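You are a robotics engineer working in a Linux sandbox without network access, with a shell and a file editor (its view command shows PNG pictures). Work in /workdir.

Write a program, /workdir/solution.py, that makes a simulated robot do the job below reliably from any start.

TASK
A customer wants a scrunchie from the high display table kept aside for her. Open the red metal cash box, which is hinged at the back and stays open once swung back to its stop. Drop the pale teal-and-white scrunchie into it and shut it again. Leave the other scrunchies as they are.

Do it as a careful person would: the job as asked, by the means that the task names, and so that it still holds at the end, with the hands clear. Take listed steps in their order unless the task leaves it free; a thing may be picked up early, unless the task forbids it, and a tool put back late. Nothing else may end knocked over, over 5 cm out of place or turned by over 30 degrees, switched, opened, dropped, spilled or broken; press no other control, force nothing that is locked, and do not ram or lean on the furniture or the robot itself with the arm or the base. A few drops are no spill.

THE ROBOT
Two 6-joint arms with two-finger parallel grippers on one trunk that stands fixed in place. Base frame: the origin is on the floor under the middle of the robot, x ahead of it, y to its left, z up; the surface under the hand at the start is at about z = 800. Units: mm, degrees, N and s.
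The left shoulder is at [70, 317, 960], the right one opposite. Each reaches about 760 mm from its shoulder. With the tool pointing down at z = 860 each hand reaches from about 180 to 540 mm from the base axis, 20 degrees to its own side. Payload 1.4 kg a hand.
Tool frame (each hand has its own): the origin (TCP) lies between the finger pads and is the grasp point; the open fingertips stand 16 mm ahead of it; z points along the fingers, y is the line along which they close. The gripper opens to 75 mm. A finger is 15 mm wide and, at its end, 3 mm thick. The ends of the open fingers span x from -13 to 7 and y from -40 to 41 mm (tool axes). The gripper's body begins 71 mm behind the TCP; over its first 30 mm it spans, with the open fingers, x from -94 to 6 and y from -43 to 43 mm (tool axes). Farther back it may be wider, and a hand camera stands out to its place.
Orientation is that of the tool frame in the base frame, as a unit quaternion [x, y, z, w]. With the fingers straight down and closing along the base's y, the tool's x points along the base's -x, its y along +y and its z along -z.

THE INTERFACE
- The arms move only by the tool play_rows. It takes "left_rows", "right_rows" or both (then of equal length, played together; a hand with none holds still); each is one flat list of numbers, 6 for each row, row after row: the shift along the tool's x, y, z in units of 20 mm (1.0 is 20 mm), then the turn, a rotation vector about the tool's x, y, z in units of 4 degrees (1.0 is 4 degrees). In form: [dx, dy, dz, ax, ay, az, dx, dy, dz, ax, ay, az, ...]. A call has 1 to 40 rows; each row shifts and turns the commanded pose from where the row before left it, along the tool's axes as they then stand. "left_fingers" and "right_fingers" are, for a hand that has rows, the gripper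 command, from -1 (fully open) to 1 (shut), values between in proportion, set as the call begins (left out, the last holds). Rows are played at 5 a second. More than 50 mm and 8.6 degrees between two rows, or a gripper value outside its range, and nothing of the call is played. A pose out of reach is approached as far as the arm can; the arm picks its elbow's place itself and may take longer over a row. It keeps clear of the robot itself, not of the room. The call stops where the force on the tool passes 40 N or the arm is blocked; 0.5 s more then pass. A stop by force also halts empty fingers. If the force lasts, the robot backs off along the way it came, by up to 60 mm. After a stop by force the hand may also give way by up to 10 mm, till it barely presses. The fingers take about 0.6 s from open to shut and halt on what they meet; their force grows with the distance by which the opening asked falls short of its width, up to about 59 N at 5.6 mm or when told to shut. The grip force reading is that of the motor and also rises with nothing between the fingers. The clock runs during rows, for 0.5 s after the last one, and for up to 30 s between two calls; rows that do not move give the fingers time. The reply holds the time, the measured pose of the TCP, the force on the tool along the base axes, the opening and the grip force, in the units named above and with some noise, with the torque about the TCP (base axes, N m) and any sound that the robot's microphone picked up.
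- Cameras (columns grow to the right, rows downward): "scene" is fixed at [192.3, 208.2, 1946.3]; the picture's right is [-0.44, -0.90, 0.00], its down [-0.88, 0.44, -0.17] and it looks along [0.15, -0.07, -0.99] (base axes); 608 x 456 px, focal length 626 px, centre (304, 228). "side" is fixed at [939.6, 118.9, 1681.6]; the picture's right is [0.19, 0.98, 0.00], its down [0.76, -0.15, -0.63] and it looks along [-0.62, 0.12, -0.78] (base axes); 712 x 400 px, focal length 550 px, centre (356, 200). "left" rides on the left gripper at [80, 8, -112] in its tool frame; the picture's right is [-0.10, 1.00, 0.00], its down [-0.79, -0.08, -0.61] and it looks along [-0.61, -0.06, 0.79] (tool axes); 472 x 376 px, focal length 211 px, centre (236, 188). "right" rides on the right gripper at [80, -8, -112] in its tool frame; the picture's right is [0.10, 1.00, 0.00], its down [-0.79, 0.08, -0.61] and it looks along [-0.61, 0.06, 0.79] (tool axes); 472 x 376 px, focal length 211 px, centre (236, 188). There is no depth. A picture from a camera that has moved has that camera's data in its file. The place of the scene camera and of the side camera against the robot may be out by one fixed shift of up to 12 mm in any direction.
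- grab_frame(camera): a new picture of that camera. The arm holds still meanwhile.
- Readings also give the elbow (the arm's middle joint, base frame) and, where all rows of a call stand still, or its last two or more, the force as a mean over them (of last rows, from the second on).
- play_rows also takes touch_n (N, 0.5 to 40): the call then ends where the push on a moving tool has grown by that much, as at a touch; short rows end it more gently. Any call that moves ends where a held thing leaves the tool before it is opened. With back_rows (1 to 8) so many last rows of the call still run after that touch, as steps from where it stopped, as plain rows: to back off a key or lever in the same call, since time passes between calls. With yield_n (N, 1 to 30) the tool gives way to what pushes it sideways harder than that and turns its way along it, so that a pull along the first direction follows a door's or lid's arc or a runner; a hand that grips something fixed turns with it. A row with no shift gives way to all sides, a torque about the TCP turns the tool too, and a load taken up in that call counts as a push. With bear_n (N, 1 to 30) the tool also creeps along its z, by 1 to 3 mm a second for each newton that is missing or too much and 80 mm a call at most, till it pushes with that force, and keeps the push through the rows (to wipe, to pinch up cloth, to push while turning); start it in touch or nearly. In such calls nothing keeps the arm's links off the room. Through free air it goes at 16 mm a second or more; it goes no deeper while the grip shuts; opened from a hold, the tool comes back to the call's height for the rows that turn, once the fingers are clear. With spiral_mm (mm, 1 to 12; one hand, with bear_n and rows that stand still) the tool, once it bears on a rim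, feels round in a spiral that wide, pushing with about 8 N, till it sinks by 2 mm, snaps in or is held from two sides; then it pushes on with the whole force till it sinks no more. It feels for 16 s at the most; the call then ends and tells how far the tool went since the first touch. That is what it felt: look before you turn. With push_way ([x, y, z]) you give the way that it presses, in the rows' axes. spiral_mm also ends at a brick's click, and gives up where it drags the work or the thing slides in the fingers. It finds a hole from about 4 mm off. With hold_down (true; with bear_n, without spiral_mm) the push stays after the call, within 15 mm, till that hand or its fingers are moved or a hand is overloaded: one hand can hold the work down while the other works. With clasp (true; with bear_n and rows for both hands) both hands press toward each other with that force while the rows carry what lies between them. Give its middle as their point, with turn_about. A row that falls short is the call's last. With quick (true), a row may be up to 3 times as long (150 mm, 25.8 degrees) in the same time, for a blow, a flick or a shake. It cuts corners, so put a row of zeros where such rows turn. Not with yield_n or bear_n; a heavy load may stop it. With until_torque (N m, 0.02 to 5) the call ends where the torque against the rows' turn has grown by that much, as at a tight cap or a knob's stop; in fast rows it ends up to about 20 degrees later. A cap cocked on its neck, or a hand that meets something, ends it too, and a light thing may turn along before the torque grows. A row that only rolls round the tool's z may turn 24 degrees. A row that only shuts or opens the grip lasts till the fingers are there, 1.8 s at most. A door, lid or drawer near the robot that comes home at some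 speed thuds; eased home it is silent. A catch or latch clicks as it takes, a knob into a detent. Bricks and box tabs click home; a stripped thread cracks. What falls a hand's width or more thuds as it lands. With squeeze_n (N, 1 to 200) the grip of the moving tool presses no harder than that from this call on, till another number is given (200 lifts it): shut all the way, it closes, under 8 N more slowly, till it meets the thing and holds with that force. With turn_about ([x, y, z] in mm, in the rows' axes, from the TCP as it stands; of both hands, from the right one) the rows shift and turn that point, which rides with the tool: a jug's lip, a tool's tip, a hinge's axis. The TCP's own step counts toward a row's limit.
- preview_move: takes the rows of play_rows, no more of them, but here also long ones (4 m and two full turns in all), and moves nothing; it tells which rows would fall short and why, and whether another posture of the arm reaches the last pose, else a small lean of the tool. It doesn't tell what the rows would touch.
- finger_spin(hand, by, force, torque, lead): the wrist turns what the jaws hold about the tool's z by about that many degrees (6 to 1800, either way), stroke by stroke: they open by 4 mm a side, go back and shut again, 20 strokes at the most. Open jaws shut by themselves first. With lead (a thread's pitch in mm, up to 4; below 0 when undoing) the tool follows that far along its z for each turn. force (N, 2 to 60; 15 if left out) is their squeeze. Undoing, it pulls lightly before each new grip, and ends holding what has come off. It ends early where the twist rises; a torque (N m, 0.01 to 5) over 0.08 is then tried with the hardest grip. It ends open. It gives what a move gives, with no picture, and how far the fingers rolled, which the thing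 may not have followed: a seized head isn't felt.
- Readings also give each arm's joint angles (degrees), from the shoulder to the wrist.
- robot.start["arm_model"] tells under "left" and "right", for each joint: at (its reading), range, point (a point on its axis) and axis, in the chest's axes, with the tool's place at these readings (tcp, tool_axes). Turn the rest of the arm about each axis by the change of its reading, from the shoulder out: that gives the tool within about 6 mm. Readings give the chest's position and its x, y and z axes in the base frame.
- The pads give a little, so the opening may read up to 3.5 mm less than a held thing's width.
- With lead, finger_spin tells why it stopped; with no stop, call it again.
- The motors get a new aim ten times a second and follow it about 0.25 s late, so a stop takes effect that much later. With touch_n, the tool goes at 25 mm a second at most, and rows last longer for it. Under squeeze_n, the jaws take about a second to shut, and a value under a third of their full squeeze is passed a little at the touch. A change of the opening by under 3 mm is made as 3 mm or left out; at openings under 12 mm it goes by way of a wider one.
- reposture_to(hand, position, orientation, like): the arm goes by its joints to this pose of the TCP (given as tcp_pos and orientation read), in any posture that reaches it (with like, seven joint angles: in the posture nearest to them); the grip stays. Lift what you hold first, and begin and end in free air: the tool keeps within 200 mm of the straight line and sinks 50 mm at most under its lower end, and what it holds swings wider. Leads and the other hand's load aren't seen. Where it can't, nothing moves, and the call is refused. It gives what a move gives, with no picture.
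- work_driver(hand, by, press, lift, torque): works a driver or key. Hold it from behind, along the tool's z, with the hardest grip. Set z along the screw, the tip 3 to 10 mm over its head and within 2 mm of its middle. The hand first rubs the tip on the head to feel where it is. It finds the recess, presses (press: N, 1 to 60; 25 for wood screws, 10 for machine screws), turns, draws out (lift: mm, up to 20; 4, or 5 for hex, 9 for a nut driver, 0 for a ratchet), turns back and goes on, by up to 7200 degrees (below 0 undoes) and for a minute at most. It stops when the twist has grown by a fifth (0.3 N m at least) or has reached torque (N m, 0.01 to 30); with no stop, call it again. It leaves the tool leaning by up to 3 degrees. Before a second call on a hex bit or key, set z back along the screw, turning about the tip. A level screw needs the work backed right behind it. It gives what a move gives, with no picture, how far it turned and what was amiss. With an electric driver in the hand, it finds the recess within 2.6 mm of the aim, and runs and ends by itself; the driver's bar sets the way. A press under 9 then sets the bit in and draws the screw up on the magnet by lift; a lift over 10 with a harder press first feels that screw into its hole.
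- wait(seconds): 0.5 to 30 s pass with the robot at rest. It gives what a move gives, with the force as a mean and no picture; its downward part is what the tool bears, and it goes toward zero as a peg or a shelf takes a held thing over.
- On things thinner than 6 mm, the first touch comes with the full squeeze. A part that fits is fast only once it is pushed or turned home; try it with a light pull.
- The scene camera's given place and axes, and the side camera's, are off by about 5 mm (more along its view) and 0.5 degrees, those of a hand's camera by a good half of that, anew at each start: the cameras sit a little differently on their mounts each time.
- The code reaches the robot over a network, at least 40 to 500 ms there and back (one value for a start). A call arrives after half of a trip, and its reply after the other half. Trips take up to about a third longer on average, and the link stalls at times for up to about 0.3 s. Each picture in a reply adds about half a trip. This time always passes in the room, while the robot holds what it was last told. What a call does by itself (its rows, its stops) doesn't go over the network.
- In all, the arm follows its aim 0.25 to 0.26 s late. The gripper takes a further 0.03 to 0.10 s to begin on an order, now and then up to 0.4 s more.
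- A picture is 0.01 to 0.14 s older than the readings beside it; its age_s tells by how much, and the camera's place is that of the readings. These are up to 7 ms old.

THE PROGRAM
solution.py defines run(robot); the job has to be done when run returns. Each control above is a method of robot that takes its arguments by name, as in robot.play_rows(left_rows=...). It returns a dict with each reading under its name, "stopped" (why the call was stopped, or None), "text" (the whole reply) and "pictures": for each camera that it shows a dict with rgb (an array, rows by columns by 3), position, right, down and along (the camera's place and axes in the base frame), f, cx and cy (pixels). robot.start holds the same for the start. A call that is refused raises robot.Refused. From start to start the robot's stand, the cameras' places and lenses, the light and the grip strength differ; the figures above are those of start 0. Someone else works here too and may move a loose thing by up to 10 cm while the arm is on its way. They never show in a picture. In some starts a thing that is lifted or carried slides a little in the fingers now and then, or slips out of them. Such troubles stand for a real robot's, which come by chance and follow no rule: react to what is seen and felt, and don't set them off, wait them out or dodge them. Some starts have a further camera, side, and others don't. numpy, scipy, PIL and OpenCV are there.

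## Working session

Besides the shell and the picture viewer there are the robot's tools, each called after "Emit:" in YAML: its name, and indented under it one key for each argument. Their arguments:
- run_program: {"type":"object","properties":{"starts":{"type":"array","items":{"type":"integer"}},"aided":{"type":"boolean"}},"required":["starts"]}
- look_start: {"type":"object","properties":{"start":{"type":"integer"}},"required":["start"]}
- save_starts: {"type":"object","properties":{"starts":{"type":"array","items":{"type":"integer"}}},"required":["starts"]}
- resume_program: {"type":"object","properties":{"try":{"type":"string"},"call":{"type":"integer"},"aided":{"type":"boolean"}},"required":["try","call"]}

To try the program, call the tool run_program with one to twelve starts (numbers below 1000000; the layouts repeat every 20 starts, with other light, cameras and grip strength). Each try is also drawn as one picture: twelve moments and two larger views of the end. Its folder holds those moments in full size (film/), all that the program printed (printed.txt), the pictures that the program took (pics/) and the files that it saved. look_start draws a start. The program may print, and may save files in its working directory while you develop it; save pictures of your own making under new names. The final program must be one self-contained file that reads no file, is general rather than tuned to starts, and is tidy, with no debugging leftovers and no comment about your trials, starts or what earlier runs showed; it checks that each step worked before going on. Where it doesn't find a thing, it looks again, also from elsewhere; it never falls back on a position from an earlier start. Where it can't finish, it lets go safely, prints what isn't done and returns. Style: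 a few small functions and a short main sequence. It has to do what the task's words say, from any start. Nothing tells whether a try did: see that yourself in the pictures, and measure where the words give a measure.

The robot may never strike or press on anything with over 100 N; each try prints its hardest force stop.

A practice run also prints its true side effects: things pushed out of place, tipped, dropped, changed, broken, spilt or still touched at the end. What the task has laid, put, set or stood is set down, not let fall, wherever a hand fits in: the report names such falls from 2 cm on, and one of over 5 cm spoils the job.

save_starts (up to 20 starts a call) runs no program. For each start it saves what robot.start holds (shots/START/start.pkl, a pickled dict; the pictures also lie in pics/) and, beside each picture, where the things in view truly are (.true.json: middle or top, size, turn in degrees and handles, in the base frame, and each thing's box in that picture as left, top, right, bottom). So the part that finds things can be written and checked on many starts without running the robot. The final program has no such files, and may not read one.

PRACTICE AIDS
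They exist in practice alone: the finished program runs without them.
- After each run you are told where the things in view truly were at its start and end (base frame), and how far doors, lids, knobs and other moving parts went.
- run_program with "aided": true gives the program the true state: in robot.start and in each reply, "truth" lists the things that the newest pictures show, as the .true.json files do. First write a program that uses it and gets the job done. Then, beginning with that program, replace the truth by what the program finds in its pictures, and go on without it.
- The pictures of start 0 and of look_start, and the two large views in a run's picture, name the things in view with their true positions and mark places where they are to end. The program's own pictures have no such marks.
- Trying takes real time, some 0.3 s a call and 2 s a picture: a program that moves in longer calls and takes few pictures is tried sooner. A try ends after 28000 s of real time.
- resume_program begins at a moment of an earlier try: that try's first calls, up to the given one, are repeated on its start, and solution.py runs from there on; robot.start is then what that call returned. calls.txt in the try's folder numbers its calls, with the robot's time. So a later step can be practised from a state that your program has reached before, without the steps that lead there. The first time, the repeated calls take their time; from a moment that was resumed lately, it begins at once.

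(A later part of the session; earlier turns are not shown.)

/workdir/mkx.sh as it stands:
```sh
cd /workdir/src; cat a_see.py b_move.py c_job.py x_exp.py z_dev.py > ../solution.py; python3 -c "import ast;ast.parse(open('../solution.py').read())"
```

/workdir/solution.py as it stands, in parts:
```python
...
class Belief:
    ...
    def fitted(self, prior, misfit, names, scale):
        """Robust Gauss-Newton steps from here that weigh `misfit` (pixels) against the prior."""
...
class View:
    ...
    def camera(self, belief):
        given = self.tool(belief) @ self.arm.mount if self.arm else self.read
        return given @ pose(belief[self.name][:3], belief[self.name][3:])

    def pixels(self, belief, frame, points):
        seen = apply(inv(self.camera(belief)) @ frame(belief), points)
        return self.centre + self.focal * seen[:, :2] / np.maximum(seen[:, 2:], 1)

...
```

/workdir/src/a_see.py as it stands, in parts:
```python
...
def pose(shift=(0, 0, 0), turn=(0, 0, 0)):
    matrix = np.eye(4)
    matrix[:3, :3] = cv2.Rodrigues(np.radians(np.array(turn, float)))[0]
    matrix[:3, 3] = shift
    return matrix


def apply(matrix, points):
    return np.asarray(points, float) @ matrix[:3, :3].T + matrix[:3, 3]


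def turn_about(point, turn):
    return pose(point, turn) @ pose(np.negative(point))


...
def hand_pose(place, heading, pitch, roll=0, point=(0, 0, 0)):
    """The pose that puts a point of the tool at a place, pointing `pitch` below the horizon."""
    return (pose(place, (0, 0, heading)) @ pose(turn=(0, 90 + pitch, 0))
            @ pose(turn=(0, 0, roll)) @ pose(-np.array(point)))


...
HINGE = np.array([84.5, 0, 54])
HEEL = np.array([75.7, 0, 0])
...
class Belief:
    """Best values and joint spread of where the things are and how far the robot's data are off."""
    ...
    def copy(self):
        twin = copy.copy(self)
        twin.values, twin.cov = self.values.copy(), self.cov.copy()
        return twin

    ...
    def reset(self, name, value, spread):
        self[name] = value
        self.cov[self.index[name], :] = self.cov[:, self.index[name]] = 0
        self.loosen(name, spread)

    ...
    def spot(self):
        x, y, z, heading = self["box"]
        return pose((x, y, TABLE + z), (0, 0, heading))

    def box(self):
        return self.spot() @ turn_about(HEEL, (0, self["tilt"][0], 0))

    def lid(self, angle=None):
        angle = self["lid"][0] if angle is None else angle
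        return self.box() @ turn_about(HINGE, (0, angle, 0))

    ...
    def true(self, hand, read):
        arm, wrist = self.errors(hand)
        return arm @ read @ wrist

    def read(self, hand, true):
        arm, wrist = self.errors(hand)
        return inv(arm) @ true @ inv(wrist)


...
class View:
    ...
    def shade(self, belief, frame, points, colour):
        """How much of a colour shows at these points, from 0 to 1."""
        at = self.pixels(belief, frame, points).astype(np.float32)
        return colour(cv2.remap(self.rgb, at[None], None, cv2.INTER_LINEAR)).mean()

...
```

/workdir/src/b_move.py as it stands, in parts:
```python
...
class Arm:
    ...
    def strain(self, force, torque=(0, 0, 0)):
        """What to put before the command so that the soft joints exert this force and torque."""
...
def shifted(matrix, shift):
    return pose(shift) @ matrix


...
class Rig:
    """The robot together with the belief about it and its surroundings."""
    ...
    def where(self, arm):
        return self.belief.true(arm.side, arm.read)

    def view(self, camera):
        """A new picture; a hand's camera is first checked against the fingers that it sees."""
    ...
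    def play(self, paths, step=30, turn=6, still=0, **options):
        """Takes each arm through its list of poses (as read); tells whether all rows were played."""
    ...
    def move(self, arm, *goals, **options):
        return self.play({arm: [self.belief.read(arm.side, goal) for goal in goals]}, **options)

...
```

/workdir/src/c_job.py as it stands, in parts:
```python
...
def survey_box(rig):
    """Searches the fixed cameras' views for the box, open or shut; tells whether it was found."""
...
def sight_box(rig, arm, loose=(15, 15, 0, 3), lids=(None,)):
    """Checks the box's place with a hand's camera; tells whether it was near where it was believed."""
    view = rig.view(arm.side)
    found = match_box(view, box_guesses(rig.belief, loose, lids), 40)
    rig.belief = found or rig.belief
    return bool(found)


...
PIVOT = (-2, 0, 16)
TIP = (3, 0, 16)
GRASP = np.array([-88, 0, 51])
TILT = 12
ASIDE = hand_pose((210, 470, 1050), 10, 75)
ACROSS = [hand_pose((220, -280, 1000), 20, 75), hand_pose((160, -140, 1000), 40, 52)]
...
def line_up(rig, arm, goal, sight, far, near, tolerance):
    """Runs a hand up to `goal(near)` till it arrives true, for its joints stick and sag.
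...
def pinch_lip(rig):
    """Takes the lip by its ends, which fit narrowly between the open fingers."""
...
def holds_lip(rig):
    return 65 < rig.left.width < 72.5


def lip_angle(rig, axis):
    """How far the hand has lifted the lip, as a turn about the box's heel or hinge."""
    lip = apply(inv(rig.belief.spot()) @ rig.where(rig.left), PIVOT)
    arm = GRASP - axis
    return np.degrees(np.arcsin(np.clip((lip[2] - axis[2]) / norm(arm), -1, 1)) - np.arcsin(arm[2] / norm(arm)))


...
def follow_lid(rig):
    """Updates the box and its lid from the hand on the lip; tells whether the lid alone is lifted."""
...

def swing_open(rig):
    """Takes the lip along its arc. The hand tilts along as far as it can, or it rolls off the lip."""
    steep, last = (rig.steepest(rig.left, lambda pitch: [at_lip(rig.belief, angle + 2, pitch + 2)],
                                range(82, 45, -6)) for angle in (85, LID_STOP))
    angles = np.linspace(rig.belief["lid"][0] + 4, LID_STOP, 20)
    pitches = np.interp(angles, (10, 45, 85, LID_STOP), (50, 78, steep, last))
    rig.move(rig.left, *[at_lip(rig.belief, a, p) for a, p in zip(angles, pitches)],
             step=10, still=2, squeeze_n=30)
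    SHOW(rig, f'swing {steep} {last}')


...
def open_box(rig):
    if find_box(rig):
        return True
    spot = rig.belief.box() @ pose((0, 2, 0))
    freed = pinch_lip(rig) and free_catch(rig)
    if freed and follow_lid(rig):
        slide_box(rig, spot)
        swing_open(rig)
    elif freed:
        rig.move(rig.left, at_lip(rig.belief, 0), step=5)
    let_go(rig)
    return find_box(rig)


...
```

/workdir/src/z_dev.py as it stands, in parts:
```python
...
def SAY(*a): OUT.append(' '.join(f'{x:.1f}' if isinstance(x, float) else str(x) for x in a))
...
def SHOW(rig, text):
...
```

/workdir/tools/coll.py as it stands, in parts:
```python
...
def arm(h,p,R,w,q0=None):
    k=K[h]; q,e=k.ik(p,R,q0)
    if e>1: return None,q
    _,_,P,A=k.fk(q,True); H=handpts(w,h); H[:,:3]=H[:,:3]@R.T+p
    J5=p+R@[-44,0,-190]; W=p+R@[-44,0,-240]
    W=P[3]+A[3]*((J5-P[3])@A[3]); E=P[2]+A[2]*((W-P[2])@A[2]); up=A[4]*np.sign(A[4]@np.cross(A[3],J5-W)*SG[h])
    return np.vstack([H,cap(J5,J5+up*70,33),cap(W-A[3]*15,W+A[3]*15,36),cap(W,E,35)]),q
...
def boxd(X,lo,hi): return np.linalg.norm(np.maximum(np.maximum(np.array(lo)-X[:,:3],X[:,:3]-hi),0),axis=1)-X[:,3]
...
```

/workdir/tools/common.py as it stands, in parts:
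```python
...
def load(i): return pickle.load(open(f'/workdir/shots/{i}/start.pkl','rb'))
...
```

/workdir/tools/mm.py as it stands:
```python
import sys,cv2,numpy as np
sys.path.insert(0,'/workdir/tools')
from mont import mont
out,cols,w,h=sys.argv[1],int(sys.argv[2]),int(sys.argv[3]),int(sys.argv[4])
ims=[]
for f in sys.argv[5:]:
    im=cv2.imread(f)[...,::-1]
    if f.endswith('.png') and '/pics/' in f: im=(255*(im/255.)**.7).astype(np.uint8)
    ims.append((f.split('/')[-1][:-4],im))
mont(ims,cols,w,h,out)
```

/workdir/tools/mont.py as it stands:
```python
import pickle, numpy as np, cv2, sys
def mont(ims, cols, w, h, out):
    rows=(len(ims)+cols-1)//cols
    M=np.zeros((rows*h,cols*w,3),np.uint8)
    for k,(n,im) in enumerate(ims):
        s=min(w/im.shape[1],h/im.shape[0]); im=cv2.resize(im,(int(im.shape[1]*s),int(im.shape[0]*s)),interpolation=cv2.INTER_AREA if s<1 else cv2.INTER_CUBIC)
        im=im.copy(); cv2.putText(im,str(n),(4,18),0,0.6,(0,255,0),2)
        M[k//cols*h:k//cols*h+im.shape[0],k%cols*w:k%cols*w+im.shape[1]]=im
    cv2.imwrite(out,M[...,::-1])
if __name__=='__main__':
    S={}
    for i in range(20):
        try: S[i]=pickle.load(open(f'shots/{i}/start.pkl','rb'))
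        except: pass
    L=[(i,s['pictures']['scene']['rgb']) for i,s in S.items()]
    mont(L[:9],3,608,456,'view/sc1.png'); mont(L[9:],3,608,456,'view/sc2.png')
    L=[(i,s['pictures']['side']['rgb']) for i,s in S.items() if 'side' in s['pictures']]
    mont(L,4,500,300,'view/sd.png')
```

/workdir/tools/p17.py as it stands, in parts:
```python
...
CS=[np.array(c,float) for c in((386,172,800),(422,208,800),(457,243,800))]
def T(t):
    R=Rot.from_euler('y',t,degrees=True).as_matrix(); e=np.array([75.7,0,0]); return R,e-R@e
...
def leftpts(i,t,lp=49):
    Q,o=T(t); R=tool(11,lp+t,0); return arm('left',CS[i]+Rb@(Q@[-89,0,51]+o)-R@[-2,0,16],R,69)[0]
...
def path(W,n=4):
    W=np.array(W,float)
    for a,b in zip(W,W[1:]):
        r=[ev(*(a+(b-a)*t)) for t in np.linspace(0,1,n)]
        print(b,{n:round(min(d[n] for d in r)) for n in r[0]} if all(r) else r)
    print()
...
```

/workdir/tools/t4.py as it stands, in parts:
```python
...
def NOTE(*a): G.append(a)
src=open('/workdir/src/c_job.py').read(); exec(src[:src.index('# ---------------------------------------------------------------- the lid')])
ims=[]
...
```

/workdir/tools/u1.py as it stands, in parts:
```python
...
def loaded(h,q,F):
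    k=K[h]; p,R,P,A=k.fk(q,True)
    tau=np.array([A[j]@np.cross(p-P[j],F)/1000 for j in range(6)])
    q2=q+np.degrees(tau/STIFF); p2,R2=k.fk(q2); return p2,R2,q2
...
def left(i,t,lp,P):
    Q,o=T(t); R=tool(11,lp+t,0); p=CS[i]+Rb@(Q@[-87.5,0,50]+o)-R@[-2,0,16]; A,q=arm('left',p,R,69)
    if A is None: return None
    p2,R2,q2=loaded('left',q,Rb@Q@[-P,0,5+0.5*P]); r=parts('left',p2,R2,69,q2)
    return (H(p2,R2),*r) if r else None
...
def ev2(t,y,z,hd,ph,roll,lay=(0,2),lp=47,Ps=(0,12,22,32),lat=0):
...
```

```bash
cd /workdir/tools; cat > u3.py <<'EOF'
from u1 import *
import pickle
def meas(h,r): return np.array(r[h+'_tcp_pos']),Rot.from_quat(r[h+'_orientation']).as_matrix(),np.array(r[h+'_joint angles'])[[0,1,3,4,5,6]]
L=pickle.load(open('/workdir/runs/028_start2/log.pkl','rb')); p,R,q=meas('left',L[8]); A,_=arm('left',p,R,0,q); d=boxd(A,(-200,-425,795),(159,425,857)); k=d.argmin(); print('028',d.min(),(A[k,:3]-p)@R,A[k])
L=pickle.load(open('/workdir/runs/031_start1/log.pkl','rb')); p,R,q=meas('right',L[6])
for f in (0,3,4,5,6):
    p2,R2,q2=loaded('right',q,np.array([0,0,-f-1.])); A,_=arm('right',p2,R2,0,q2); d=boxd(A,(-200,-425,795),(159,425,857)); k=d.argmin(); print('031',f,d.min(),(A[k,:3]-p2)@R2,A[k], (np.hypot(A[:,0],A[:,1])-A[:,3]).min())
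import glob
for f in sorted(glob.glob('/workdir/runs/*/log.pkl')):
    L=pickle.load(open(f,'rb'))
    for i,r in enumerate(L):
        for x in r.get('text','').split('\n'):
            if "robot's body" in x and 'left_tcp_pos' in r:
                h=x.split()[0]; p,R,q=meas(h,r); A,_=arm(h,p,R,r[h+'_width'],q); d=boxd(A,(-200,-425,795),(159,425,857)); k=d.argmin(); print(f[14:24],i,h,round(d.min()),(A[k,:3]-p)@R,A[k],round((np.hypot(A[:,0],A[:,1])-A[:,3]).min()))
EOF
python3 u3.py
```

```text
028 0.5802051263585781 [  86.    8. -120.] [140. 170. 874.  16.]
031 0 12.013731744898848 [  86.   -8. -120.] [187. 196. 846.  16.] 134.15775849495543
031 3 5.671754590612807 [  86.   -8. -120.] [181. 185. 822.  16.] 134.2747159500561
031 4 3.4018582598421574 [  86.   -8. -120.] [178. 181. 815.  16.] 134.31875587699997
031 5 1.0572797443348634 [  86.   -8. -120.] [176. 176. 807.  16.] 134.36509067387044
031 6 -1.3599030440334445 [  86.   -8. -120.] [174. 172. 800.  16.] 134.4135854693204
003_start4 12 left 58 [-86. -39. -64.] [189. 218. 911.   4.] 246
003_start4 21 left 64 [  5. -42. -15.] [193. 249. 913.   2.] 153
028_start2 8 left 1 [  86.    8. -120.] [140. 170. 874.  16.] 204
031_start1 7 right 14 [  86.   -8. -120.] [189. 200. 853.  16.] 134
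031_start1 10 right 11 [  86.   -8. -120.] [186. 197. 855.  16.] 132
031_start1 24 right 12 [  86.   -8. -120.] [187. 198. 855.  16.] 132
031_start1 65 right 11 [  86.   -8. -120.] [186. 201. 855.  16.] 134
031_start1 69 right 11 [  86.   -8. -120.] [186. 198. 853.  16.] 133
```

```bash
cd /workdir/tools; sed -i 's/\[-P,0,5+0.5\*P\]/[-P*1.08,-0.2*P,4+0.82*P]/' u1.py; cat > u4.py <<'EOF'
from u2 import *
import itertools
from multiprocessing import Pool
def f(v):
    r=ev2(*v,Ps=(0,10,18,26),lat=.2)
    return v,r
if __name__=='__main__':
    V=list(itertools.product((8,11,14,17),(-8,-18),(14,),(14,20,26),(17,21,25,29),(70,80,90)))
    with Pool(8) as p: R=[x for x in p.map(f,V) if x[1]]
    def sc(r): return min(r['guard']-10,r['cplat'],r['lim']*2.5,r['pole']/1.5,r['bag']/1.8,r['table'],r['hands']-3)
    for v,r in sorted(R,key=lambda x:-sc(x[1]))[:24]: print(v,round(sc(r)),r)
EOF
nproc; time OMP_NUM_THREADS=1 python3 u4.py
```

```text
2
(17, -18, 14, 26, 25, 90) 18 {'guard': 40, 'cplat': 18, 'lim': 17, 'pole': 42, 'bag': 37, 'table': 53, 'hands': 29, 'wind': 155}
(17, -18, 14, 20, 29, 90) 17 {'guard': 27, 'cplat': 26, 'lim': 10, 'pole': 52, 'bag': 34, 'table': 59, 'hands': 25, 'wind': 141}
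(14, -18, 14, 26, 25, 90) 16 {'guard': 29, 'cplat': 16, 'lim': 17, 'pole': 44, 'bag': 45, 'table': 45, 'hands': 25, 'wind': 142}
(17, -8, 14, 20, 29, 90) 16 {'guard': 26, 'cplat': 25, 'lim': 9, 'pole': 57, 'bag': 35, 'table': 59, 'hands': 23, 'wind': 145}
(17, -8, 14, 26, 25, 90) 16 {'guard': 36, 'cplat': 16, 'lim': 16, 'pole': 44, 'bag': 37, 'table': 53, 'hands': 26, 'wind': 158}
(17, -18, 14, 14, 25, 90) 16 {'guard': 32, 'cplat': 16, 'lim': 7, 'pole': 72, 'bag': 46, 'table': 53, 'hands': 34, 'wind': 143}
(17, -18, 14, 20, 25, 90) 16 {'guard': 42, 'cplat': 16, 'lim': 12, 'pole': 56, 'bag': 41, 'table': 53, 'hands': 31, 'wind': 149}
(17, -18, 14, 26, 29, 90) 16 {'guard': 26, 'cplat': 27, 'lim': 15, 'pole': 37, 'bag': 32, 'table': 59, 'hands': 23, 'wind': 146}
(14, -18, 14, 14, 25, 90) 15 {'guard': 30, 'cplat': 15, 'lim': 6, 'pole': 74, 'bag': 54, 'table': 45, 'hands': 29, 'wind': 130}
(17, -8, 14, 20, 25, 90) 15 {'guard': 40, 'cplat': 15, 'lim': 11, 'pole': 60, 'bag': 41, 'table': 53, 'hands': 29, 'wind': 153}
(17, -18, 14, 14, 29, 80) 15 {'guard': 26, 'cplat': 16, 'lim': 14, 'pole': 66, 'bag': 27, 'table': 60, 'hands': 22, 'wind': 132}
(14, -8, 14, 26, 25, 90) 14 {'guard': 24, 'cplat': 14, 'lim': 16, 'pole': 47, 'bag': 45, 'table': 45, 'hands': 22, 'wind': 146}
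(14, -18, 14, 20, 25, 90) 14 {'guard': 30, 'cplat': 14, 'lim': 12, 'pole': 59, 'bag': 49, 'table': 45, 'hands': 27, 'wind': 137}
(11, -18, 14, 14, 25, 90) 13 {'guard': 23, 'cplat': 13, 'lim': 6, 'pole': 75, 'bag': 62, 'table': 38, 'hands': 25, 'wind': 118}
(14, -8, 14, 20, 25, 90) 13 {'guard': 28, 'cplat': 13, 'lim': 11, 'pole': 63, 'bag': 49, 'table': 45, 'hands': 25, 'wind': 140}
(17, -8, 14, 14, 25, 90) 13 {'guard': 23, 'cplat': 15, 'lim': 6, 'pole': 76, 'bag': 47, 'table': 53, 'hands': 26, 'wind': 146}
(17, -8, 14, 26, 29, 90) 11 {'guard': 21, 'cplat': 26, 'lim': 15, 'pole': 41, 'bag': 32, 'table': 59, 'hands': 20, 'wind': 150}
(17, -18, 14, 26, 21, 90) 11 {'guard': 54, 'cplat': 11, 'lim': 18, 'pole': 46, 'bag': 43, 'table': 47, 'hands': 35, 'wind': 163}
(11, -8, 14, 14, 25, 90) 10 {'guard': 20, 'cplat': 12, 'lim': 5, 'pole': 80, 'bag': 62, 'table': 38, 'hands': 23, 'wind': 122}
(11, -18, 14, 26, 21, 90) 10 {'guard': 33, 'cplat': 10, 'lim': 18, 'pole': 51, 'bag': 59, 'table': 31, 'hands': 27, 'wind': 138}
(14, -8, 14, 14, 25, 90) 10 {'guard': 20, 'cplat': 13, 'lim': 6, 'pole': 78, 'bag': 55, 'table': 45, 'hands': 26, 'wind': 133}
(14, -18, 14, 14, 29, 90) 10 {'guard': 22, 'cplat': 25, 'lim': 4, 'pole': 70, 'bag': 47, 'table': 51, 'hands': 23, 'wind': 122}
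(14, -18, 14, 26, 21, 90) 10 {'guard': 43, 'cplat': 10, 'lim': 18, 'pole': 49, 'bag': 51, 'table': 39, 'hands': 31, 'wind': 150}
(17, -18, 14, 14, 29, 90) 10 {'guard': 27, 'cplat': 25, 'lim': 4, 'pole': 68, 'bag': 39, 'table': 59, 'hands': 28, 'wind': 135}
real	1m12.730s
user	2m18.346s
sys	0m3.117s
```

```bash
cd /workdir/tools; cat > u5.py <<'EOF'
from p17 import *
import p17
t=14; Q,o=T(t)
def flat(x,y,z,*a): return (t,*((np.array([x,y,z])-o)@Q),*a)
tip=Q@[-77.5,-14,14]+o; print(tip)
ax=np.array([np.cos(np.radians(20))*np.cos(np.radians(25)),np.sin(np.radians(20))*np.cos(np.radians(25)),-np.sin(np.radians(25))])
for name,c0 in (('near',CS[0].copy()),('pushed',CS[0]+Rb@[30,0,0])):
    CS[0]=c0; leftpts.cache_clear(); print(name)
    path([flat(-205,-150,140,32,45,0),flat(-170,-65,120,33,38,20),flat(*(tip-75*ax),24,29,88),flat(*(tip-45*ax),20,25,90),flat(*tip,20,25,90),flat(*(tip+[0,0,-35]),20,29,90),flat(*(tip+[0,0,-35]-40*ax),20,29,90),flat(*(tip-75*ax),24,29,88)])
print(tip-75*ax)
EOF
python3 u5.py
```

```text
[-70. -14.  51.]
near
[  14. -192.  -65.   57.   33.   38.   20.] {'pole': 34, 'bag': 61, 'hb': 118, 'plat': 67, 'table': 151, 'left': 49, 'box': 123, 'trunk': 60, 'lim': 41}
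[  14. -147.  -37.   29.   24.   29.   88.] {'pole': 39, 'bag': 54, 'hb': 92, 'plat': 40, 'table': 87, 'left': 40, 'box': 82, 'trunk': 54, 'lim': 11}
[  14. -119.  -28.   23.   20.   25.   90.] {'pole': 52, 'bag': 54, 'hb': 79, 'plat': 38, 'table': 64, 'left': 28, 'box': 60, 'trunk': 64, 'lim': 9}
[ 14. -77. -14.  14.  20.  25.  90.] {'pole': 59, 'bag': 49, 'hb': 42, 'plat': 29, 'table': 45, 'left': 13, 'box': 19, 'trunk': 64, 'lim': 9}
[ 14. -69. -14. -20.  20.  29.  90.] {'pole': 56, 'bag': 49, 'hb': 38, 'plat': 6, 'table': 16, 'left': 13, 'box': 9, 'trunk': 88, 'lim': 10}
[  14. -106.  -26.  -12.   20.   29.   90.] {'pole': 56, 'bag': 73, 'hb': 38, 'plat': 6, 'table': 16, 'left': 25, 'box': 9, 'trunk': 70, 'lim': 7}
[  14. -147.  -37.   29.   24.   29.   88.] {'pole': 52, 'bag': 57, 'hb': 70, 'plat': 18, 'table': 33, 'left': 43, 'box': 46, 'trunk': 66, 'lim': 7}

pushed
[  14. -192.  -65.   57.   33.   38.   20.] {'pole': 34, 'bag': 61, 'hb': 118, 'plat': 67, 'table': 151, 'left': 49, 'box': 123, 'trunk': 88, 'lim': 44}
[  14. -147.  -37.   29.   24.   29.   88.] {'pole': 39, 'bag': 54, 'hb': 92, 'plat': 58, 'table': 87, 'left': 40, 'box': 82, 'trunk': 84, 'lim': 14}
[  14. -119.  -28.   23.   20.   25.   90.] {'pole': 52, 'bag': 54, 'hb': 79, 'plat': 47, 'table': 64, 'left': 28, 'box': 60, 'trunk': 86, 'lim': 12}
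[ 14. -77. -14.  14.  20.  25.  90.] {'pole': 59, 'bag': 49, 'hb': 42, 'plat': 41, 'table': 45, 'left': 13, 'box': 19, 'trunk': 86, 'lim': 12}
[ 14. -69. -14. -20.  20.  29.  90.] {'pole': 59, 'bag': 49, 'hb': 38, 'plat': 30, 'table': 16, 'left': 13, 'box': 9, 'trunk': 114, 'lim': 12}
[  14. -106.  -26.  -12.   20.   29.   90.] {'pole': 59, 'bag': 73, 'hb': 38, 'plat': 20, 'table': 16, 'left': 25, 'box': 9, 'trunk': 94, 'lim': 10}
[  14. -147.  -37.   29.   24.   29.   88.] {'pole': 52, 'bag': 57, 'hb': 70, 'plat': 20, 'table': 33, 'left': 43, 'box': 46, 'trunk': 86, 'lim': 10}

[-133.  -37.   82.]
```

```bash
cd /workdir; cp src/c_job.py src/c_job_v4.py; python3 - <<'EOF'
s=open('src/c_job.py').read()
a=s.index('def lip_angle(rig, axis):'); b=s.index('def swing_open(rig):')
new='''def follow_lip(rig, part):
    """Tells from the hand on the lip where the box is, and its "tilt" or else its "lid"'s angle."""
    belief, hand = rig.belief, rig.where(rig.left)
    lip, axis = apply(hand, PIVOT), HEEL if part == "tilt" else HINGE
    heights = np.array([apply(inv(belief.spot()), lip)[2], GRASP[2]]) - axis[2]
    now, shut = np.degrees(np.arcsin(np.clip(heights / norm(GRASP - axis), -1, 1)))
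    belief.reset("tilt", 0, 0.05)
    belief.reset("lid", 0, 0.05)
    belief.reset(part, now - shut, 0.8)
    belief["box"] = (*belief["box"][:3], np.degrees(np.arctan2(-hand[0, 1], hand[1, 1])))
    belief["box"] += np.append((lip - apply(belief.lid(), GRASP))[:2], (0, 0))


def tilt_box(rig):
    """Lifts the box's front by the lip, which makes room for the right hand under the left."""
    left, belief = rig.left, rig.belief
    follow_lip(rig, "tilt")
    room = pose((np.clip(420 - belief["box"][0], 0, 40), 0, 0))
    raised = belief.spot() @ room @ turn_about(HEEL, (0, TILT, 0)) @ inv(belief.box()) @ rig.where(left)
    lead = np.array([0, 0, 10.0])
    for _ in range(4):
        rig.move(left, shifted(raised, lead), step=8, turn=3, still=2)
        error = (raised - rig.where(left))[:3, 3]
        follow_lip(rig, "tilt")
        SHOW(rig, f'tilt {error}')
        if not holds_lip(rig) or np.all(abs(error) < (12, 12, 3)):
            break
        lead += 0.8 * error
    return holds_lip(rig)


def at_wall(belief, out, heading=20, pitch=25):
    """The right hand's pose with its fingertips on the tilted box's front, or `out` mm short of it."""
    place = apply(inv(belief.spot()) @ belief.box(), (-78, -14, 17))
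    return belief.spot() @ hand_pose(place, heading, pitch, 89, np.add(TIP, (0, 0, out)))


def way_to_wall(belief):
    """The right hand's way there, close to the trunk and clear of the displays."""
    return ACROSS + [belief.spot() @ hand_pose((-205, -150, 140), 32, 45, 0, TIP),
                     belief.spot() @ hand_pose((-170, -65, 120), 33, 38, 20, TIP), at_wall(belief, 75, 24, 29)]


def stem_box(rig):
    """Sets the right hand's fingertips against the box's front, under the lip."""
    def goal(out):
        return at_wall(rig.belief, out)

    def sight():
        return sight_box(rig, rig.right, (0, 0, 0, 0))

    def depth():
        return (rig.right.read - rig.left.read)[:3, 3] @ rig.belief.box()[:3, 0]

    follow_lip(rig, "tilt")
    SHOW(rig, 'stem0')
    lead = line_up(rig, rig.right, goal, sight, 50, 22, (10, 5, 3)) if sight() else None
    SHOW(rig, 'stem1')
    if lead is None:
        return False
    for out in (10, 4, -2, -8, -14, -20):
        before = depth()
        rig.move(rig.right, shifted(goal(out), lead), step=4, still=1)
        SHOW(rig, f'stem {out} {depth() - before:.1f}')
        if depth() - before < 2.5:
            return True
    return False


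def pry(rig):
    """Tugs the lip up ever harder, while the right hand holds the box down by friction."""
    left, right, axes = rig.left, rig.right, rig.belief.box()[:3, :3]
    calm, height = {arm: arm.aim for arm in (left, right)}, right.read[2, 3]
    rig.clicked = False
    rig.view('left'); rig.view('right')
    for pushes in ((4, 9), (13,), (17, 13), (20, 13), (23, 13), (26, 13), (29, 13)):
        loads = {left: [(-1.05 * push, -0.2 * push, 0.8 * push) for push in pushes],
                 right: [(push, 0.2 * push, 1.5 - 0.5 * push) for push in pushes]}
        done = rig.play({arm: [arm.strain(axes @ load) @ calm[arm] for load in loads[arm]] for arm in calm},
                        step=8, turn=2)
        SHOW(rig, f'pull {pushes}')
        if rig.clicked or not done or not holds_lip(rig) or height - right.read[2, 3] > 15:
            break
    rig.play({left: [calm[left]], right: [right.read]}, step=10, still=1)
    SHOW(rig, f'pull end')


def free_catch(rig):
    """The catch outweighs the box, so it takes both hands to free it."""
    if tilt_box(rig):
        way = way_to_wall(rig.belief)
        if rig.move(rig.right, *way, right_fingers=1):
            if stem_box(rig):
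                pry(rig)
            rig.move(rig.right, rig.where(rig.right) @ pose((0, 0, -40)), step=8)
        SHOW(rig, f'pull back')
        rig.move(rig.right, *way[::-1], step=20)
    return holds_lip(rig) and body_is_down(rig)


def body_is_down(rig):
    """Tells whether the lid alone is lifted: only then is the foot of the box's front in view."""
    follow_lip(rig, "lid")
    foot = rig.view("left").shade(rig.belief, Belief.box, [(-78, y, 14) for y in range(-60, 61, 10)], redness)
    SAY('foot', foot)
    return foot > 0.5


def slide_box(rig, spot):
    """Slides the box by its lip back to its spot, where the lid swings clear of its neighbours."""
    for _ in range(4):
        follow_lip(rig, "lid")
        off = inv(rig.belief.box()) @ spot
        rear = apply(off, HINGE) - HINGE
        SHOW(rig, f'slide {off[:2, 3]} {rear[:2]}')
        if abs(off[0, 3]) < 12 and abs(off[1, 3]) < 6 and abs(rear[1]) < 5:
            break
        goal = spot @ inv(rig.belief.box()) @ rig.belief.true("left", rig.left.aim)
        rig.move(rig.left, goal, step=5, turn=2, still=1)


'''
s=s[:a]+new+s[b:]
s=s.replace("TILT = 12","TILT = 14")
s=s.replace('''    freed = pinch_lip(rig) and free_catch(rig)
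    if freed and follow_lid(rig):
        slide_box(rig, spot)
        swing_open(rig)
    elif freed:
''','''    if pinch_lip(rig) and free_catch(rig):
        slide_box(rig, spot)
        swing_open(rig)
    elif holds_lip(rig):
''')
open('src/c_job.py','w').write(s)
EOF
cat > src/x_exp.py <<'EOF'


def run(robot):
    rig = Rig(robot)
    rig.belief["box"], rig.belief["scrunchie"] = (400, 150, 0, 0), (400, 300, 930)
    survey_box(rig)
    rig.view("right")
    rig.move(rig.left, ASIDE)
    SAY('open', open_box(rig))
    SHOW(rig, 'end')
EOF
sh mkx.sh
```

```text
(no output)
```

Emit:
run_program:
  starts: [1]
  aided: true

```text
start 1: the program ran to its end; ended at 55 s after 28 calls; force stops 0; side effects: none; picture: runs/033_start1/film.png
truly, at the start (base frame, mm): scrunchie middle [497.0, 473.0, 971.0], turned -10.0 degrees; cash box middle [457.0, 243.0, 826.0], turned -79.0 degrees; shoe riser middle [515.0, -407.0, 828.0], turned 100.0 degrees; sneaker middle [516.0, -412.0, 904.0], turned 94.0 degrees; zip pouch middle [503.0, -165.0, 857.0], turned 100.0 degrees; sneaker middle [656.0, -400.0, 848.0], turned 92.0 degrees; scrunchie middle [458.0, 502.0, 943.0], turned -110.0 degrees; scrunchie middle [489.0, 601.0, 943.0], turned -160.0 degrees; sweater on a hanger middle [156.0, 942.0, 941.0], turned 86.0 degrees; sweater on a hanger middle [111.0, 945.0, 941.0], turned 86.0 degrees; quilted handbag middle [484.0, 25.0, 880.0], turned 100.0 degrees; sweater on a hanger middle [65.0, 949.0, 941.0], turned 86.0 degrees; visor middle [689.0, -121.0, 836.0], turned 96.0 degrees; woven shoulder bag middle [436.0, 11.0, 1072.0], turned 100.0 degrees; pedestal tray middle [521.0, 534.0, 873.0], turned 100.0 degrees; scrunchie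 middle [526.0, 563.0, 971.0], turned -60.0 degrees
truly, at the end (base frame, mm): scrunchie middle [497.0, 473.0, 971.0], turned -10.0 degrees; cash box middle [455.0, 246.0, 827.0], turned -81.0 degrees; cash box lid middle [453.0, 245.0, 876.0], turned to -0.0 degrees (shut 0.0, open 105.0); woven shoulder bag middle [436.0, 11.0, 1072.0], turned 100.0 degrees; quilted handbag middle [484.0, 25.0, 880.0], turned 100.0 degrees; scrunchie middle [458.0, 502.0, 943.0], turned -110.0 degrees; scrunchie middle [558.0, 469.0, 943.0], turned 100.0 degrees; zip pouch middle [503.0, -165.0, 857.0], turned 100.0 degrees; pedestal tray middle [521.0, 534.0, 873.0], turned 100.0 degrees; sneaker middle [516.0, -412.0, 904.0], turned 94.0 degrees; shoe riser middle [515.0, -407.0, 828.0], turned 100.0 degrees; trucker cap middle [485.0, 47.0, 1292.0], turned 110.0 degrees; scrunchie middle [526.0, 563.0, 971.0], turned -60.0 degrees; scrunchie middle [489.0, 601.0, 943.0], turned -160.0 degrees; scrunchie middle [585.0, 565.0, 943.0], turned 150.0 degrees; sunglasses middle [633.0, 490.0, 826.0], turned 82.0 degrees
truly, parts that move: cash box lid turns from 0 (shut) to 105 (open) degrees: -0 at the start, -0 to 0.1 on the way, -0 at the end
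```

```bash
cd /workdir; cat runs/033_start1/out.txt | cut -c1-230
```

```text
  fit0 box scene 0.78 [1.7 1.6] sh 0.93 tilt -0.0 lid 0.0/None err [-1.9 -3.  -0.7  0.2]
  fit1 box side 0.80 [1.8] sh 1.00 tilt -0.0 lid -0.1/None err [-1.   0.9 -0.7  0.2]
  fit2 box left 0.62 [1.4 0.8] sh 0.81 tilt -0.0 lid 0.5/-0.0 err [ 1.2  0.9 -2.3 -0. ]
  fit3 box left 0.59 [1.2] sh 0.59 tilt -0.0 lid -0.4/-0.0 err [ 4.   2.3 -3.1 -1.7]
  fit4 box left 0.62 [1.2] sh 0.59 tilt -0.0 lid 0.0/-0.0 err [ 6.6  3.7 -2.5 -2. ]
servo [4.4 0.3 1.3] [0. 0. 0.]
pinch 69.8 [-83.6   0.2  52.3]
tilt [9.1 0.1 0.9]  l [-91.9   0.   47.8] F[-2.1  1.6 -8.5] w69.8 box [ 3.5  1.8 17.3] -2.0 12 lid 0.1
stem0  l [-91.9   0.   47.8] F[-1.5  1.3 -5.6] w69.8 M[0 0 0] h0p51 r [-142.6  -40.5   44.2] F[1.8 1.4 0.9] w0.0 M[0 0 1] h22p16 box [ 2.5  2.  17.1] -2.0 12 lid 0.1
  fit5 box right 0.44 [0.8] sh 0.32 tilt 12.9 lid 0.0/0.1 err [-6.9  0.7 -5.2  0.1]
stem1  l [-91.9   0.   47.8] F[-1.5  1.3 -5.6] w69.8 M[0 0 0] h0p51 r [-142.6  -40.5   44.2] F[1.8 1.4 0.9] w0.0 M[0 0 1] h22p16 box [ 2.5  2.  17.1] -2.0 12 lid 0.1
pull back  l [-92.    0.   47.8] F[-0.9  0.8 -6.9] w69.8 M[-1  0  1] h0p51 r [-175.1  -54.1   51. ] F[ 1.9  2.8 -0.2] w0.0 M[0 0 1] h22p17 box [ 2.5  2.  17.1] -2.0 12 lid 0.1
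foot 0.07480328
  fit6 box left 0.49 [1.2 0.7] sh 0.75 tilt -0.0 lid 0.4/-0.0 err [ 8.4  3.  -1.2 -0.1]
open False
end  l [-70.5  -0.6 188.4] F[-0.4 -0.2 -0.5] w75.0 box [-1.5  3.3  1. ] -2.0 0 lid -0.0
```

```bash
cd /workdir/runs/033_start1; python3 ../../tools/mm.py /tmp/a.png 2 760 605 fit003.jpg fit004.jpg fit005.jpg fit006.jpg
```

```text
(no output)
```

View /tmp/a.png

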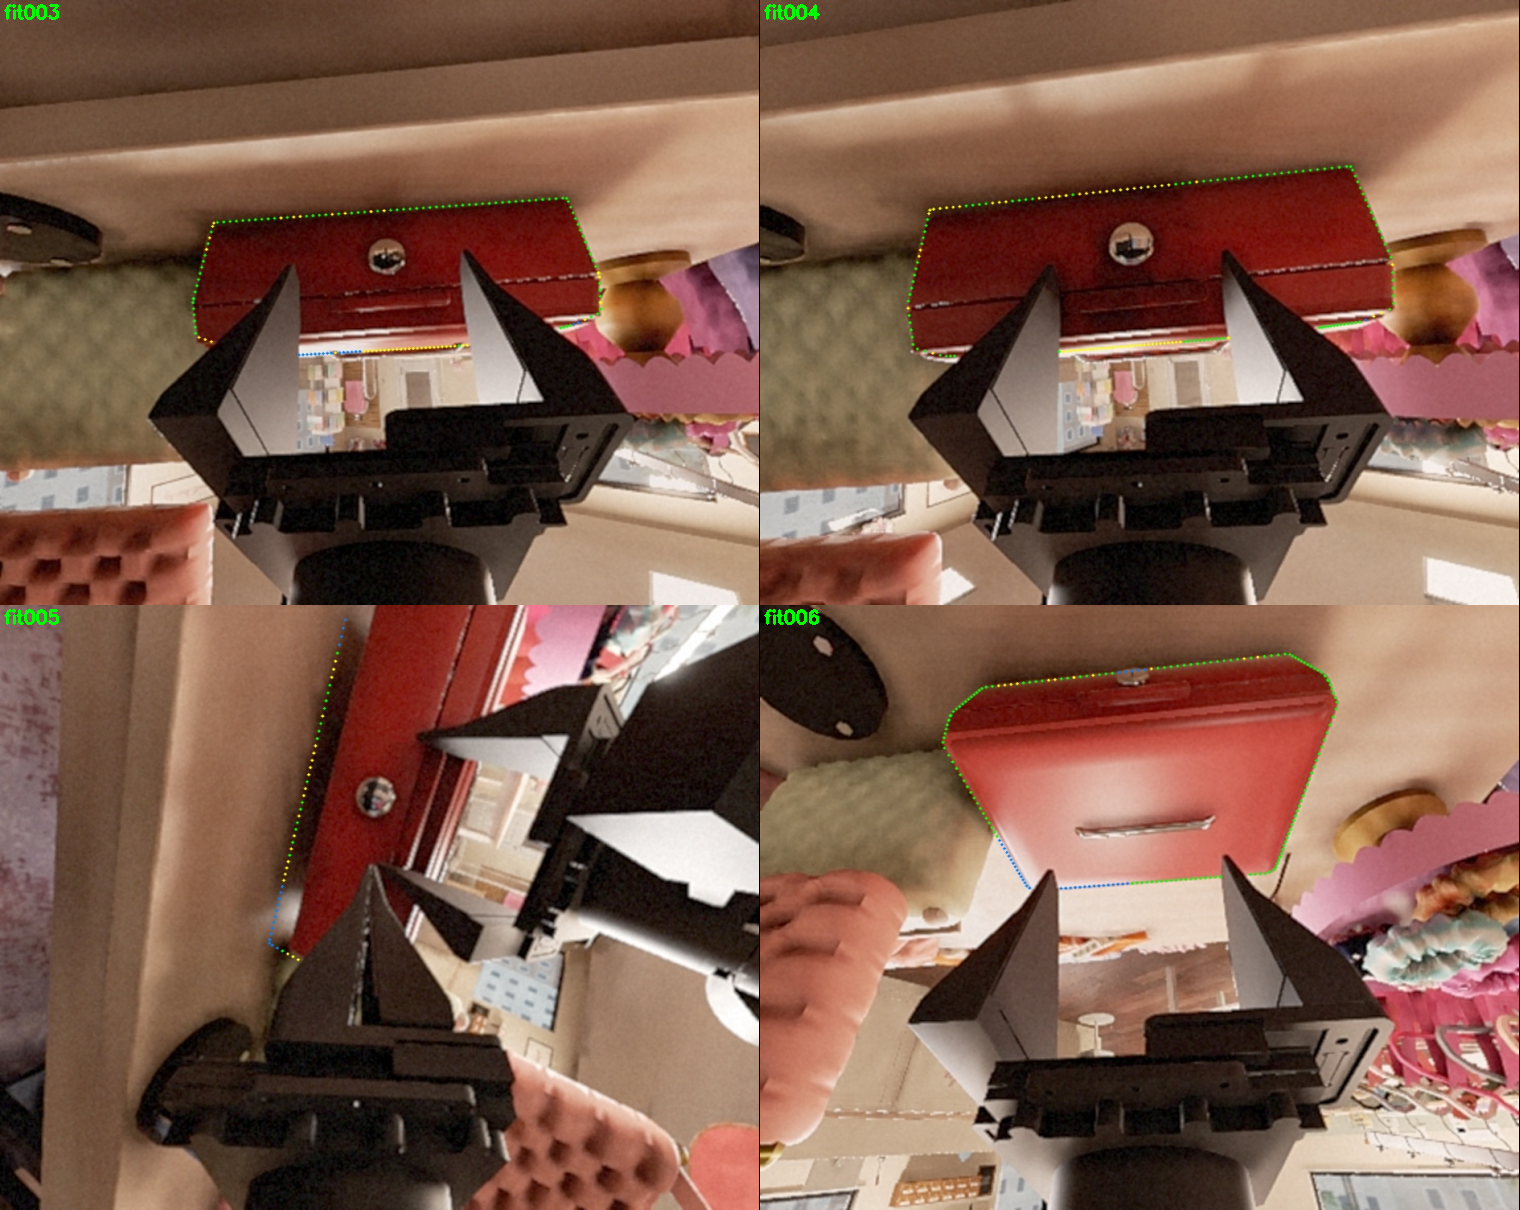

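```bash
cd /workdir; cat tools/replay.py; cat > tools/boss.py <<'EOF'
import sys,pickle,os,glob,numpy as np,cv2
os.makedirs('/tmp/rp',exist_ok=True); os.chdir('/tmp/rp')
tiles=[]
for run in sys.argv[1:]:
    d='/workdir/runs/'+run; L=pickle.load(open(d+'/log.pkl','rb'))
    m={}; exec(open(d+'/solution.py').read(),m); it=iter(L[1:]); rec=[]
    def NOTE(what,view,fitted,parts,colour,score,shift,share):
        if what=='box' and view.name=='left' and share>.7 and abs(fitted['lid'][0])<3 and abs(fitted['tilt'][0])<1: rec.append((view,fitted.copy()))
    m['NOTE']=NOTE
    class Fake:
        start=L[0]; Refused=KeyError
        def __getattr__(s,n): return lambda **k: next(it)
    try: m['run'](Fake())
    except StopIteration: pass
    B=m['Belief']
    for v,b in rec:
        eye=(np.linalg.inv(b.box())@v.camera(b))[:3,3]
        if eye[2]>130: continue
        Y,Z=np.meshgrid(np.arange(25,-25,-.2),np.arange(70,-5,-.2)); P=np.c_[(-75.7-np.minimum(Z,53)*.1415-2).ravel(),Y.ravel(),Z.ravel()]
        at=v.pixels(b,B.box,P).astype(np.float32).reshape(*Y.shape,2); im=cv2.remap(v.rgb,at,None,cv2.INTER_CUBIC).clip(0,255)
        k=(m['redness'](im)<.5)&(np.hypot(Y,Z-31)<14); print(run,eye.round(),Y[k].mean().round(1),Z[k].mean().round(1),np.sqrt(k.sum()*.04/np.pi).round(1))
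        tiles.append((255*(im/255)**.7).astype(np.uint8)[...,::-1])
tiles=tiles[:12]; tiles+=[tiles[0]*0]*(-len(tiles)%6)
cv2.imwrite('/tmp/a.png',np.vstack([np.hstack(tiles[i:i+6]) for i in range(0,len(tiles),6)]))
EOF
python3 tools/boss.py 027_start1 028_start2 026_start6 025_start5 024_start4 024_start6
```

```text
import pickle,os,sys,copy,numpy as np,cv2
def replay(run,src=None):
    """re-runs a try's program on its logged replies; gives the module and (label,belief,left,right,last views) at each view"""
    d='/workdir/runs/'+run; L=pickle.load(open(d+'/log.pkl','rb')); os.makedirs('/tmp/rp',exist_ok=True); os.chdir('/tmp/rp')
    m={}; exec(open(src or d+'/solution.py').read(),m); it=iter(L[1:]); got=[]
    class Fake:
        start=L[0]; Refused=KeyError
        def __getattr__(s,n): return lambda **k: next(it)
    view=m['Rig'].view
    def v(s,c):
        r=view(s,c); got.append((r,s.belief.copy(),copy.copy(s.left),copy.copy(s.right))); return r
    m['Rig'].view=v
    try: m['run'](Fake())
    except StopIteration: pass
    os.chdir('/workdir'); return m,got
def wire(m,view,belief,parts,k=3,gamma=.55):
    im=cv2.resize(view.rgb,None,fx=k,fy=k,interpolation=cv2.INTER_CUBIC).clip(0,255); im=(255*(im/255.)**gamma).astype(np.uint8)[...,::-1].copy()
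    for (solid,fr),col in parts:
        for (a,b),(f,g) in zip(solid.ends,solid.faces):
            if solid.planes[f,:3]@solid.planes[g,:3]>.999: continue
            u=(view.pixels(belief,fr,[a,b])+.5)*k-.5
            cv2.line(im,tuple(np.int32(u[0]*8)),tuple(np.int32(u[1]*8)),col,1,cv2.LINE_AA,3)
    return im[::-1,::-1]
027_start1 [-284.    2.   86.] -1.4 32.1 11.3Traceback (most recent call last):
  File "/workdir/tools/boss.py", line 13, in <module>
    try: m['run'](Fake())
         ~~~~~~~~^^^^^^^^
  File "<string>", line 944, in run
  File "<string>", line 894, in run
TypeError: can't multiply sequence by non-int of type 'NoneType'
```

View /tmp/a.png

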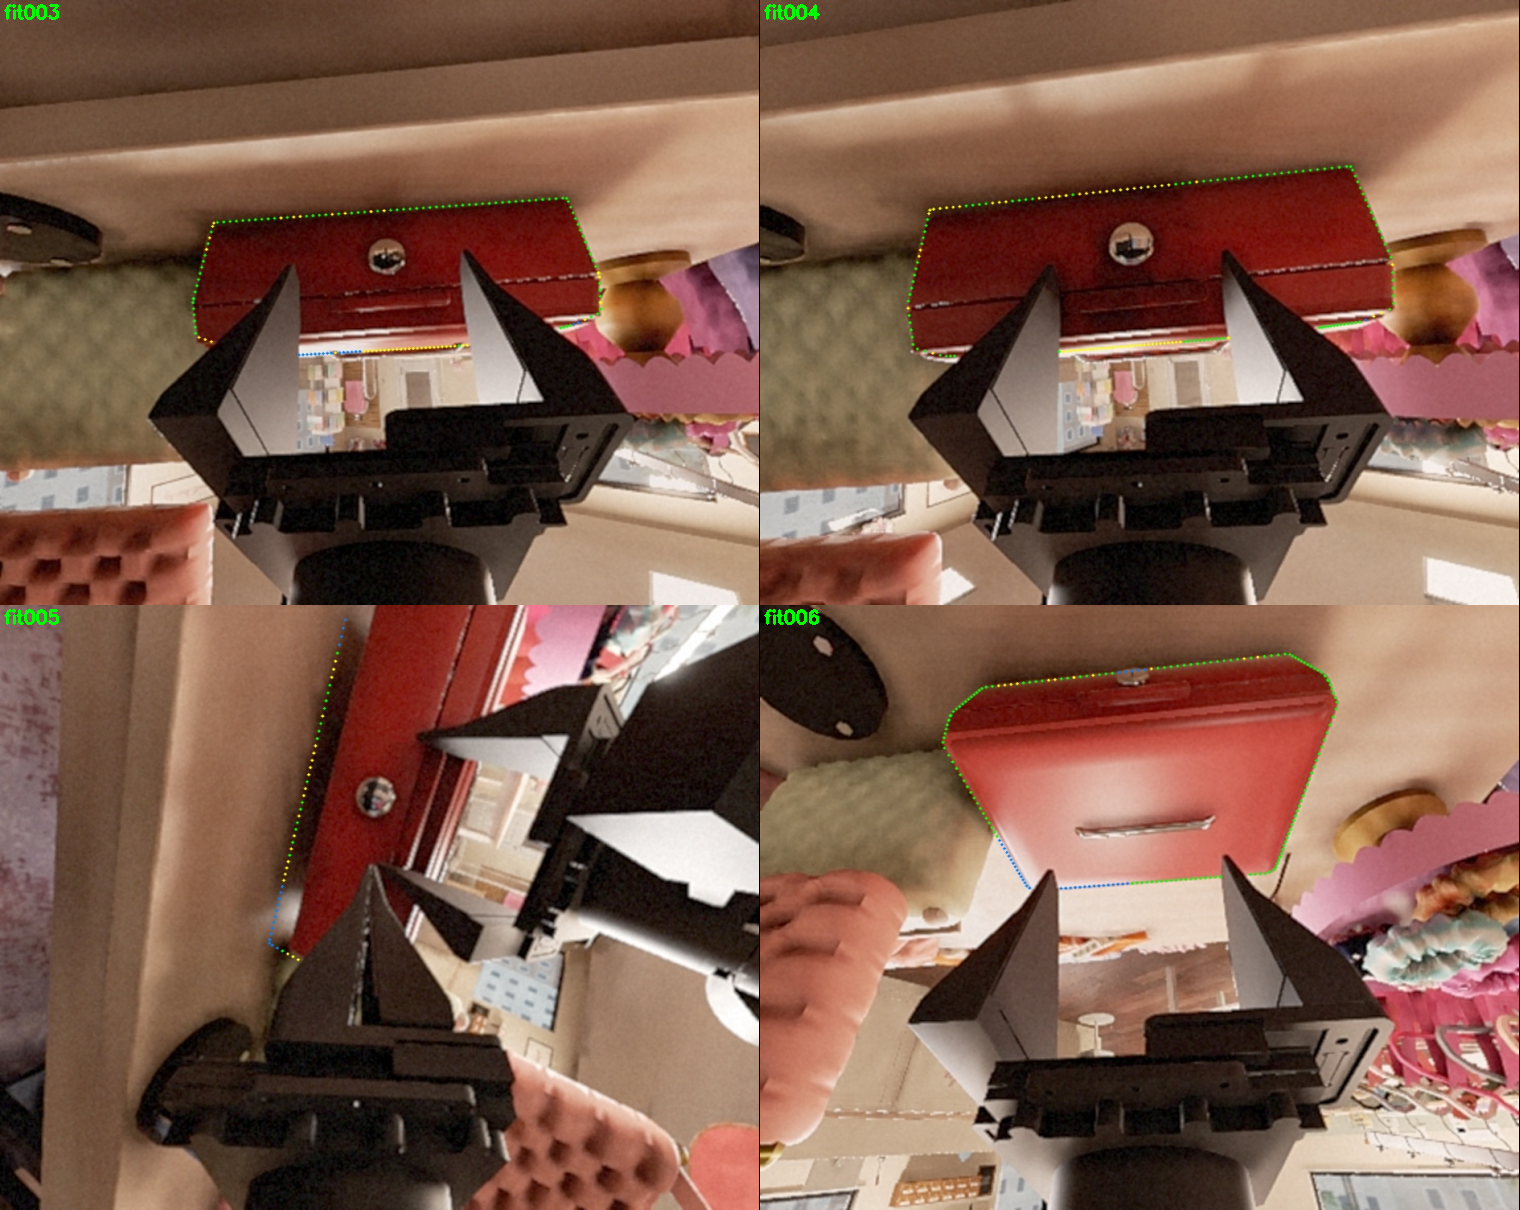

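```bash
cd /workdir; sed -i 's/except StopIteration: pass/except Exception: pass/' tools/boss.py; python3 tools/boss.py 027_start1 028_start2 026_start6 025_start5 024_start4 024_start6 023_start3 021_start2 025_start6 024_start5
```

```text
027_start1 [-284.    2.   86.] -1.4 32.1 11.3
028_start2 [-270.    1.  104.] -1.3 33.1 11.4
```

```bash
cd /workdir; sed -i "s/except Exception: pass/except Exception as e: print(run,repr(e)[:80])/; s/abs(fitted\['tilt'\]\[0\])<1/True/; s/share>.7/share>.6/" tools/boss.py; python3 tools/boss.py 027_start1 026_start6 025_start5 024_start4 024_start6 023_start3 021_start2 025_start6 024_start5
```

```text
027_start1 [-284.    2.   86.] -1.4 32.1 11.3
026_start6 [-278.   11.   85.] 1.4 32.5 11.1
026_start6 [-245.    9.   84.] 1.6 31.6 10.8
026_start6 [-241.    9.   84.] 1.5 32.0 11.1
024_start4 [-283.    6.  106.] -1.5 31.5 12.1
024_start4 [-250.    8.  100.] -1.8 31.1 12.0
023_start3 [-268.   16.   97.] 1.2 32.5 11.7
023_start3 [-244.    6.   96.] 0.7 31.9 11.5
023_start3 [-239.    6.   98.] 0.7 31.5 11.7
023_start3 [-240.    6.   98.] 0.4 31.2 11.7
023_start3 [-240.    6.   99.] -0.0 31.1 11.7
021_start2 [-277.    4.  103.] -1.6 32.6 11.3
021_start2 [-248.   11.   97.] -1.8 31.9 11.2
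021_start2 [-240.    8.   98.] -2.1 31.4 11.2
025_start6 [-273.    3.  108.] -0.0 33.0 11.1
```

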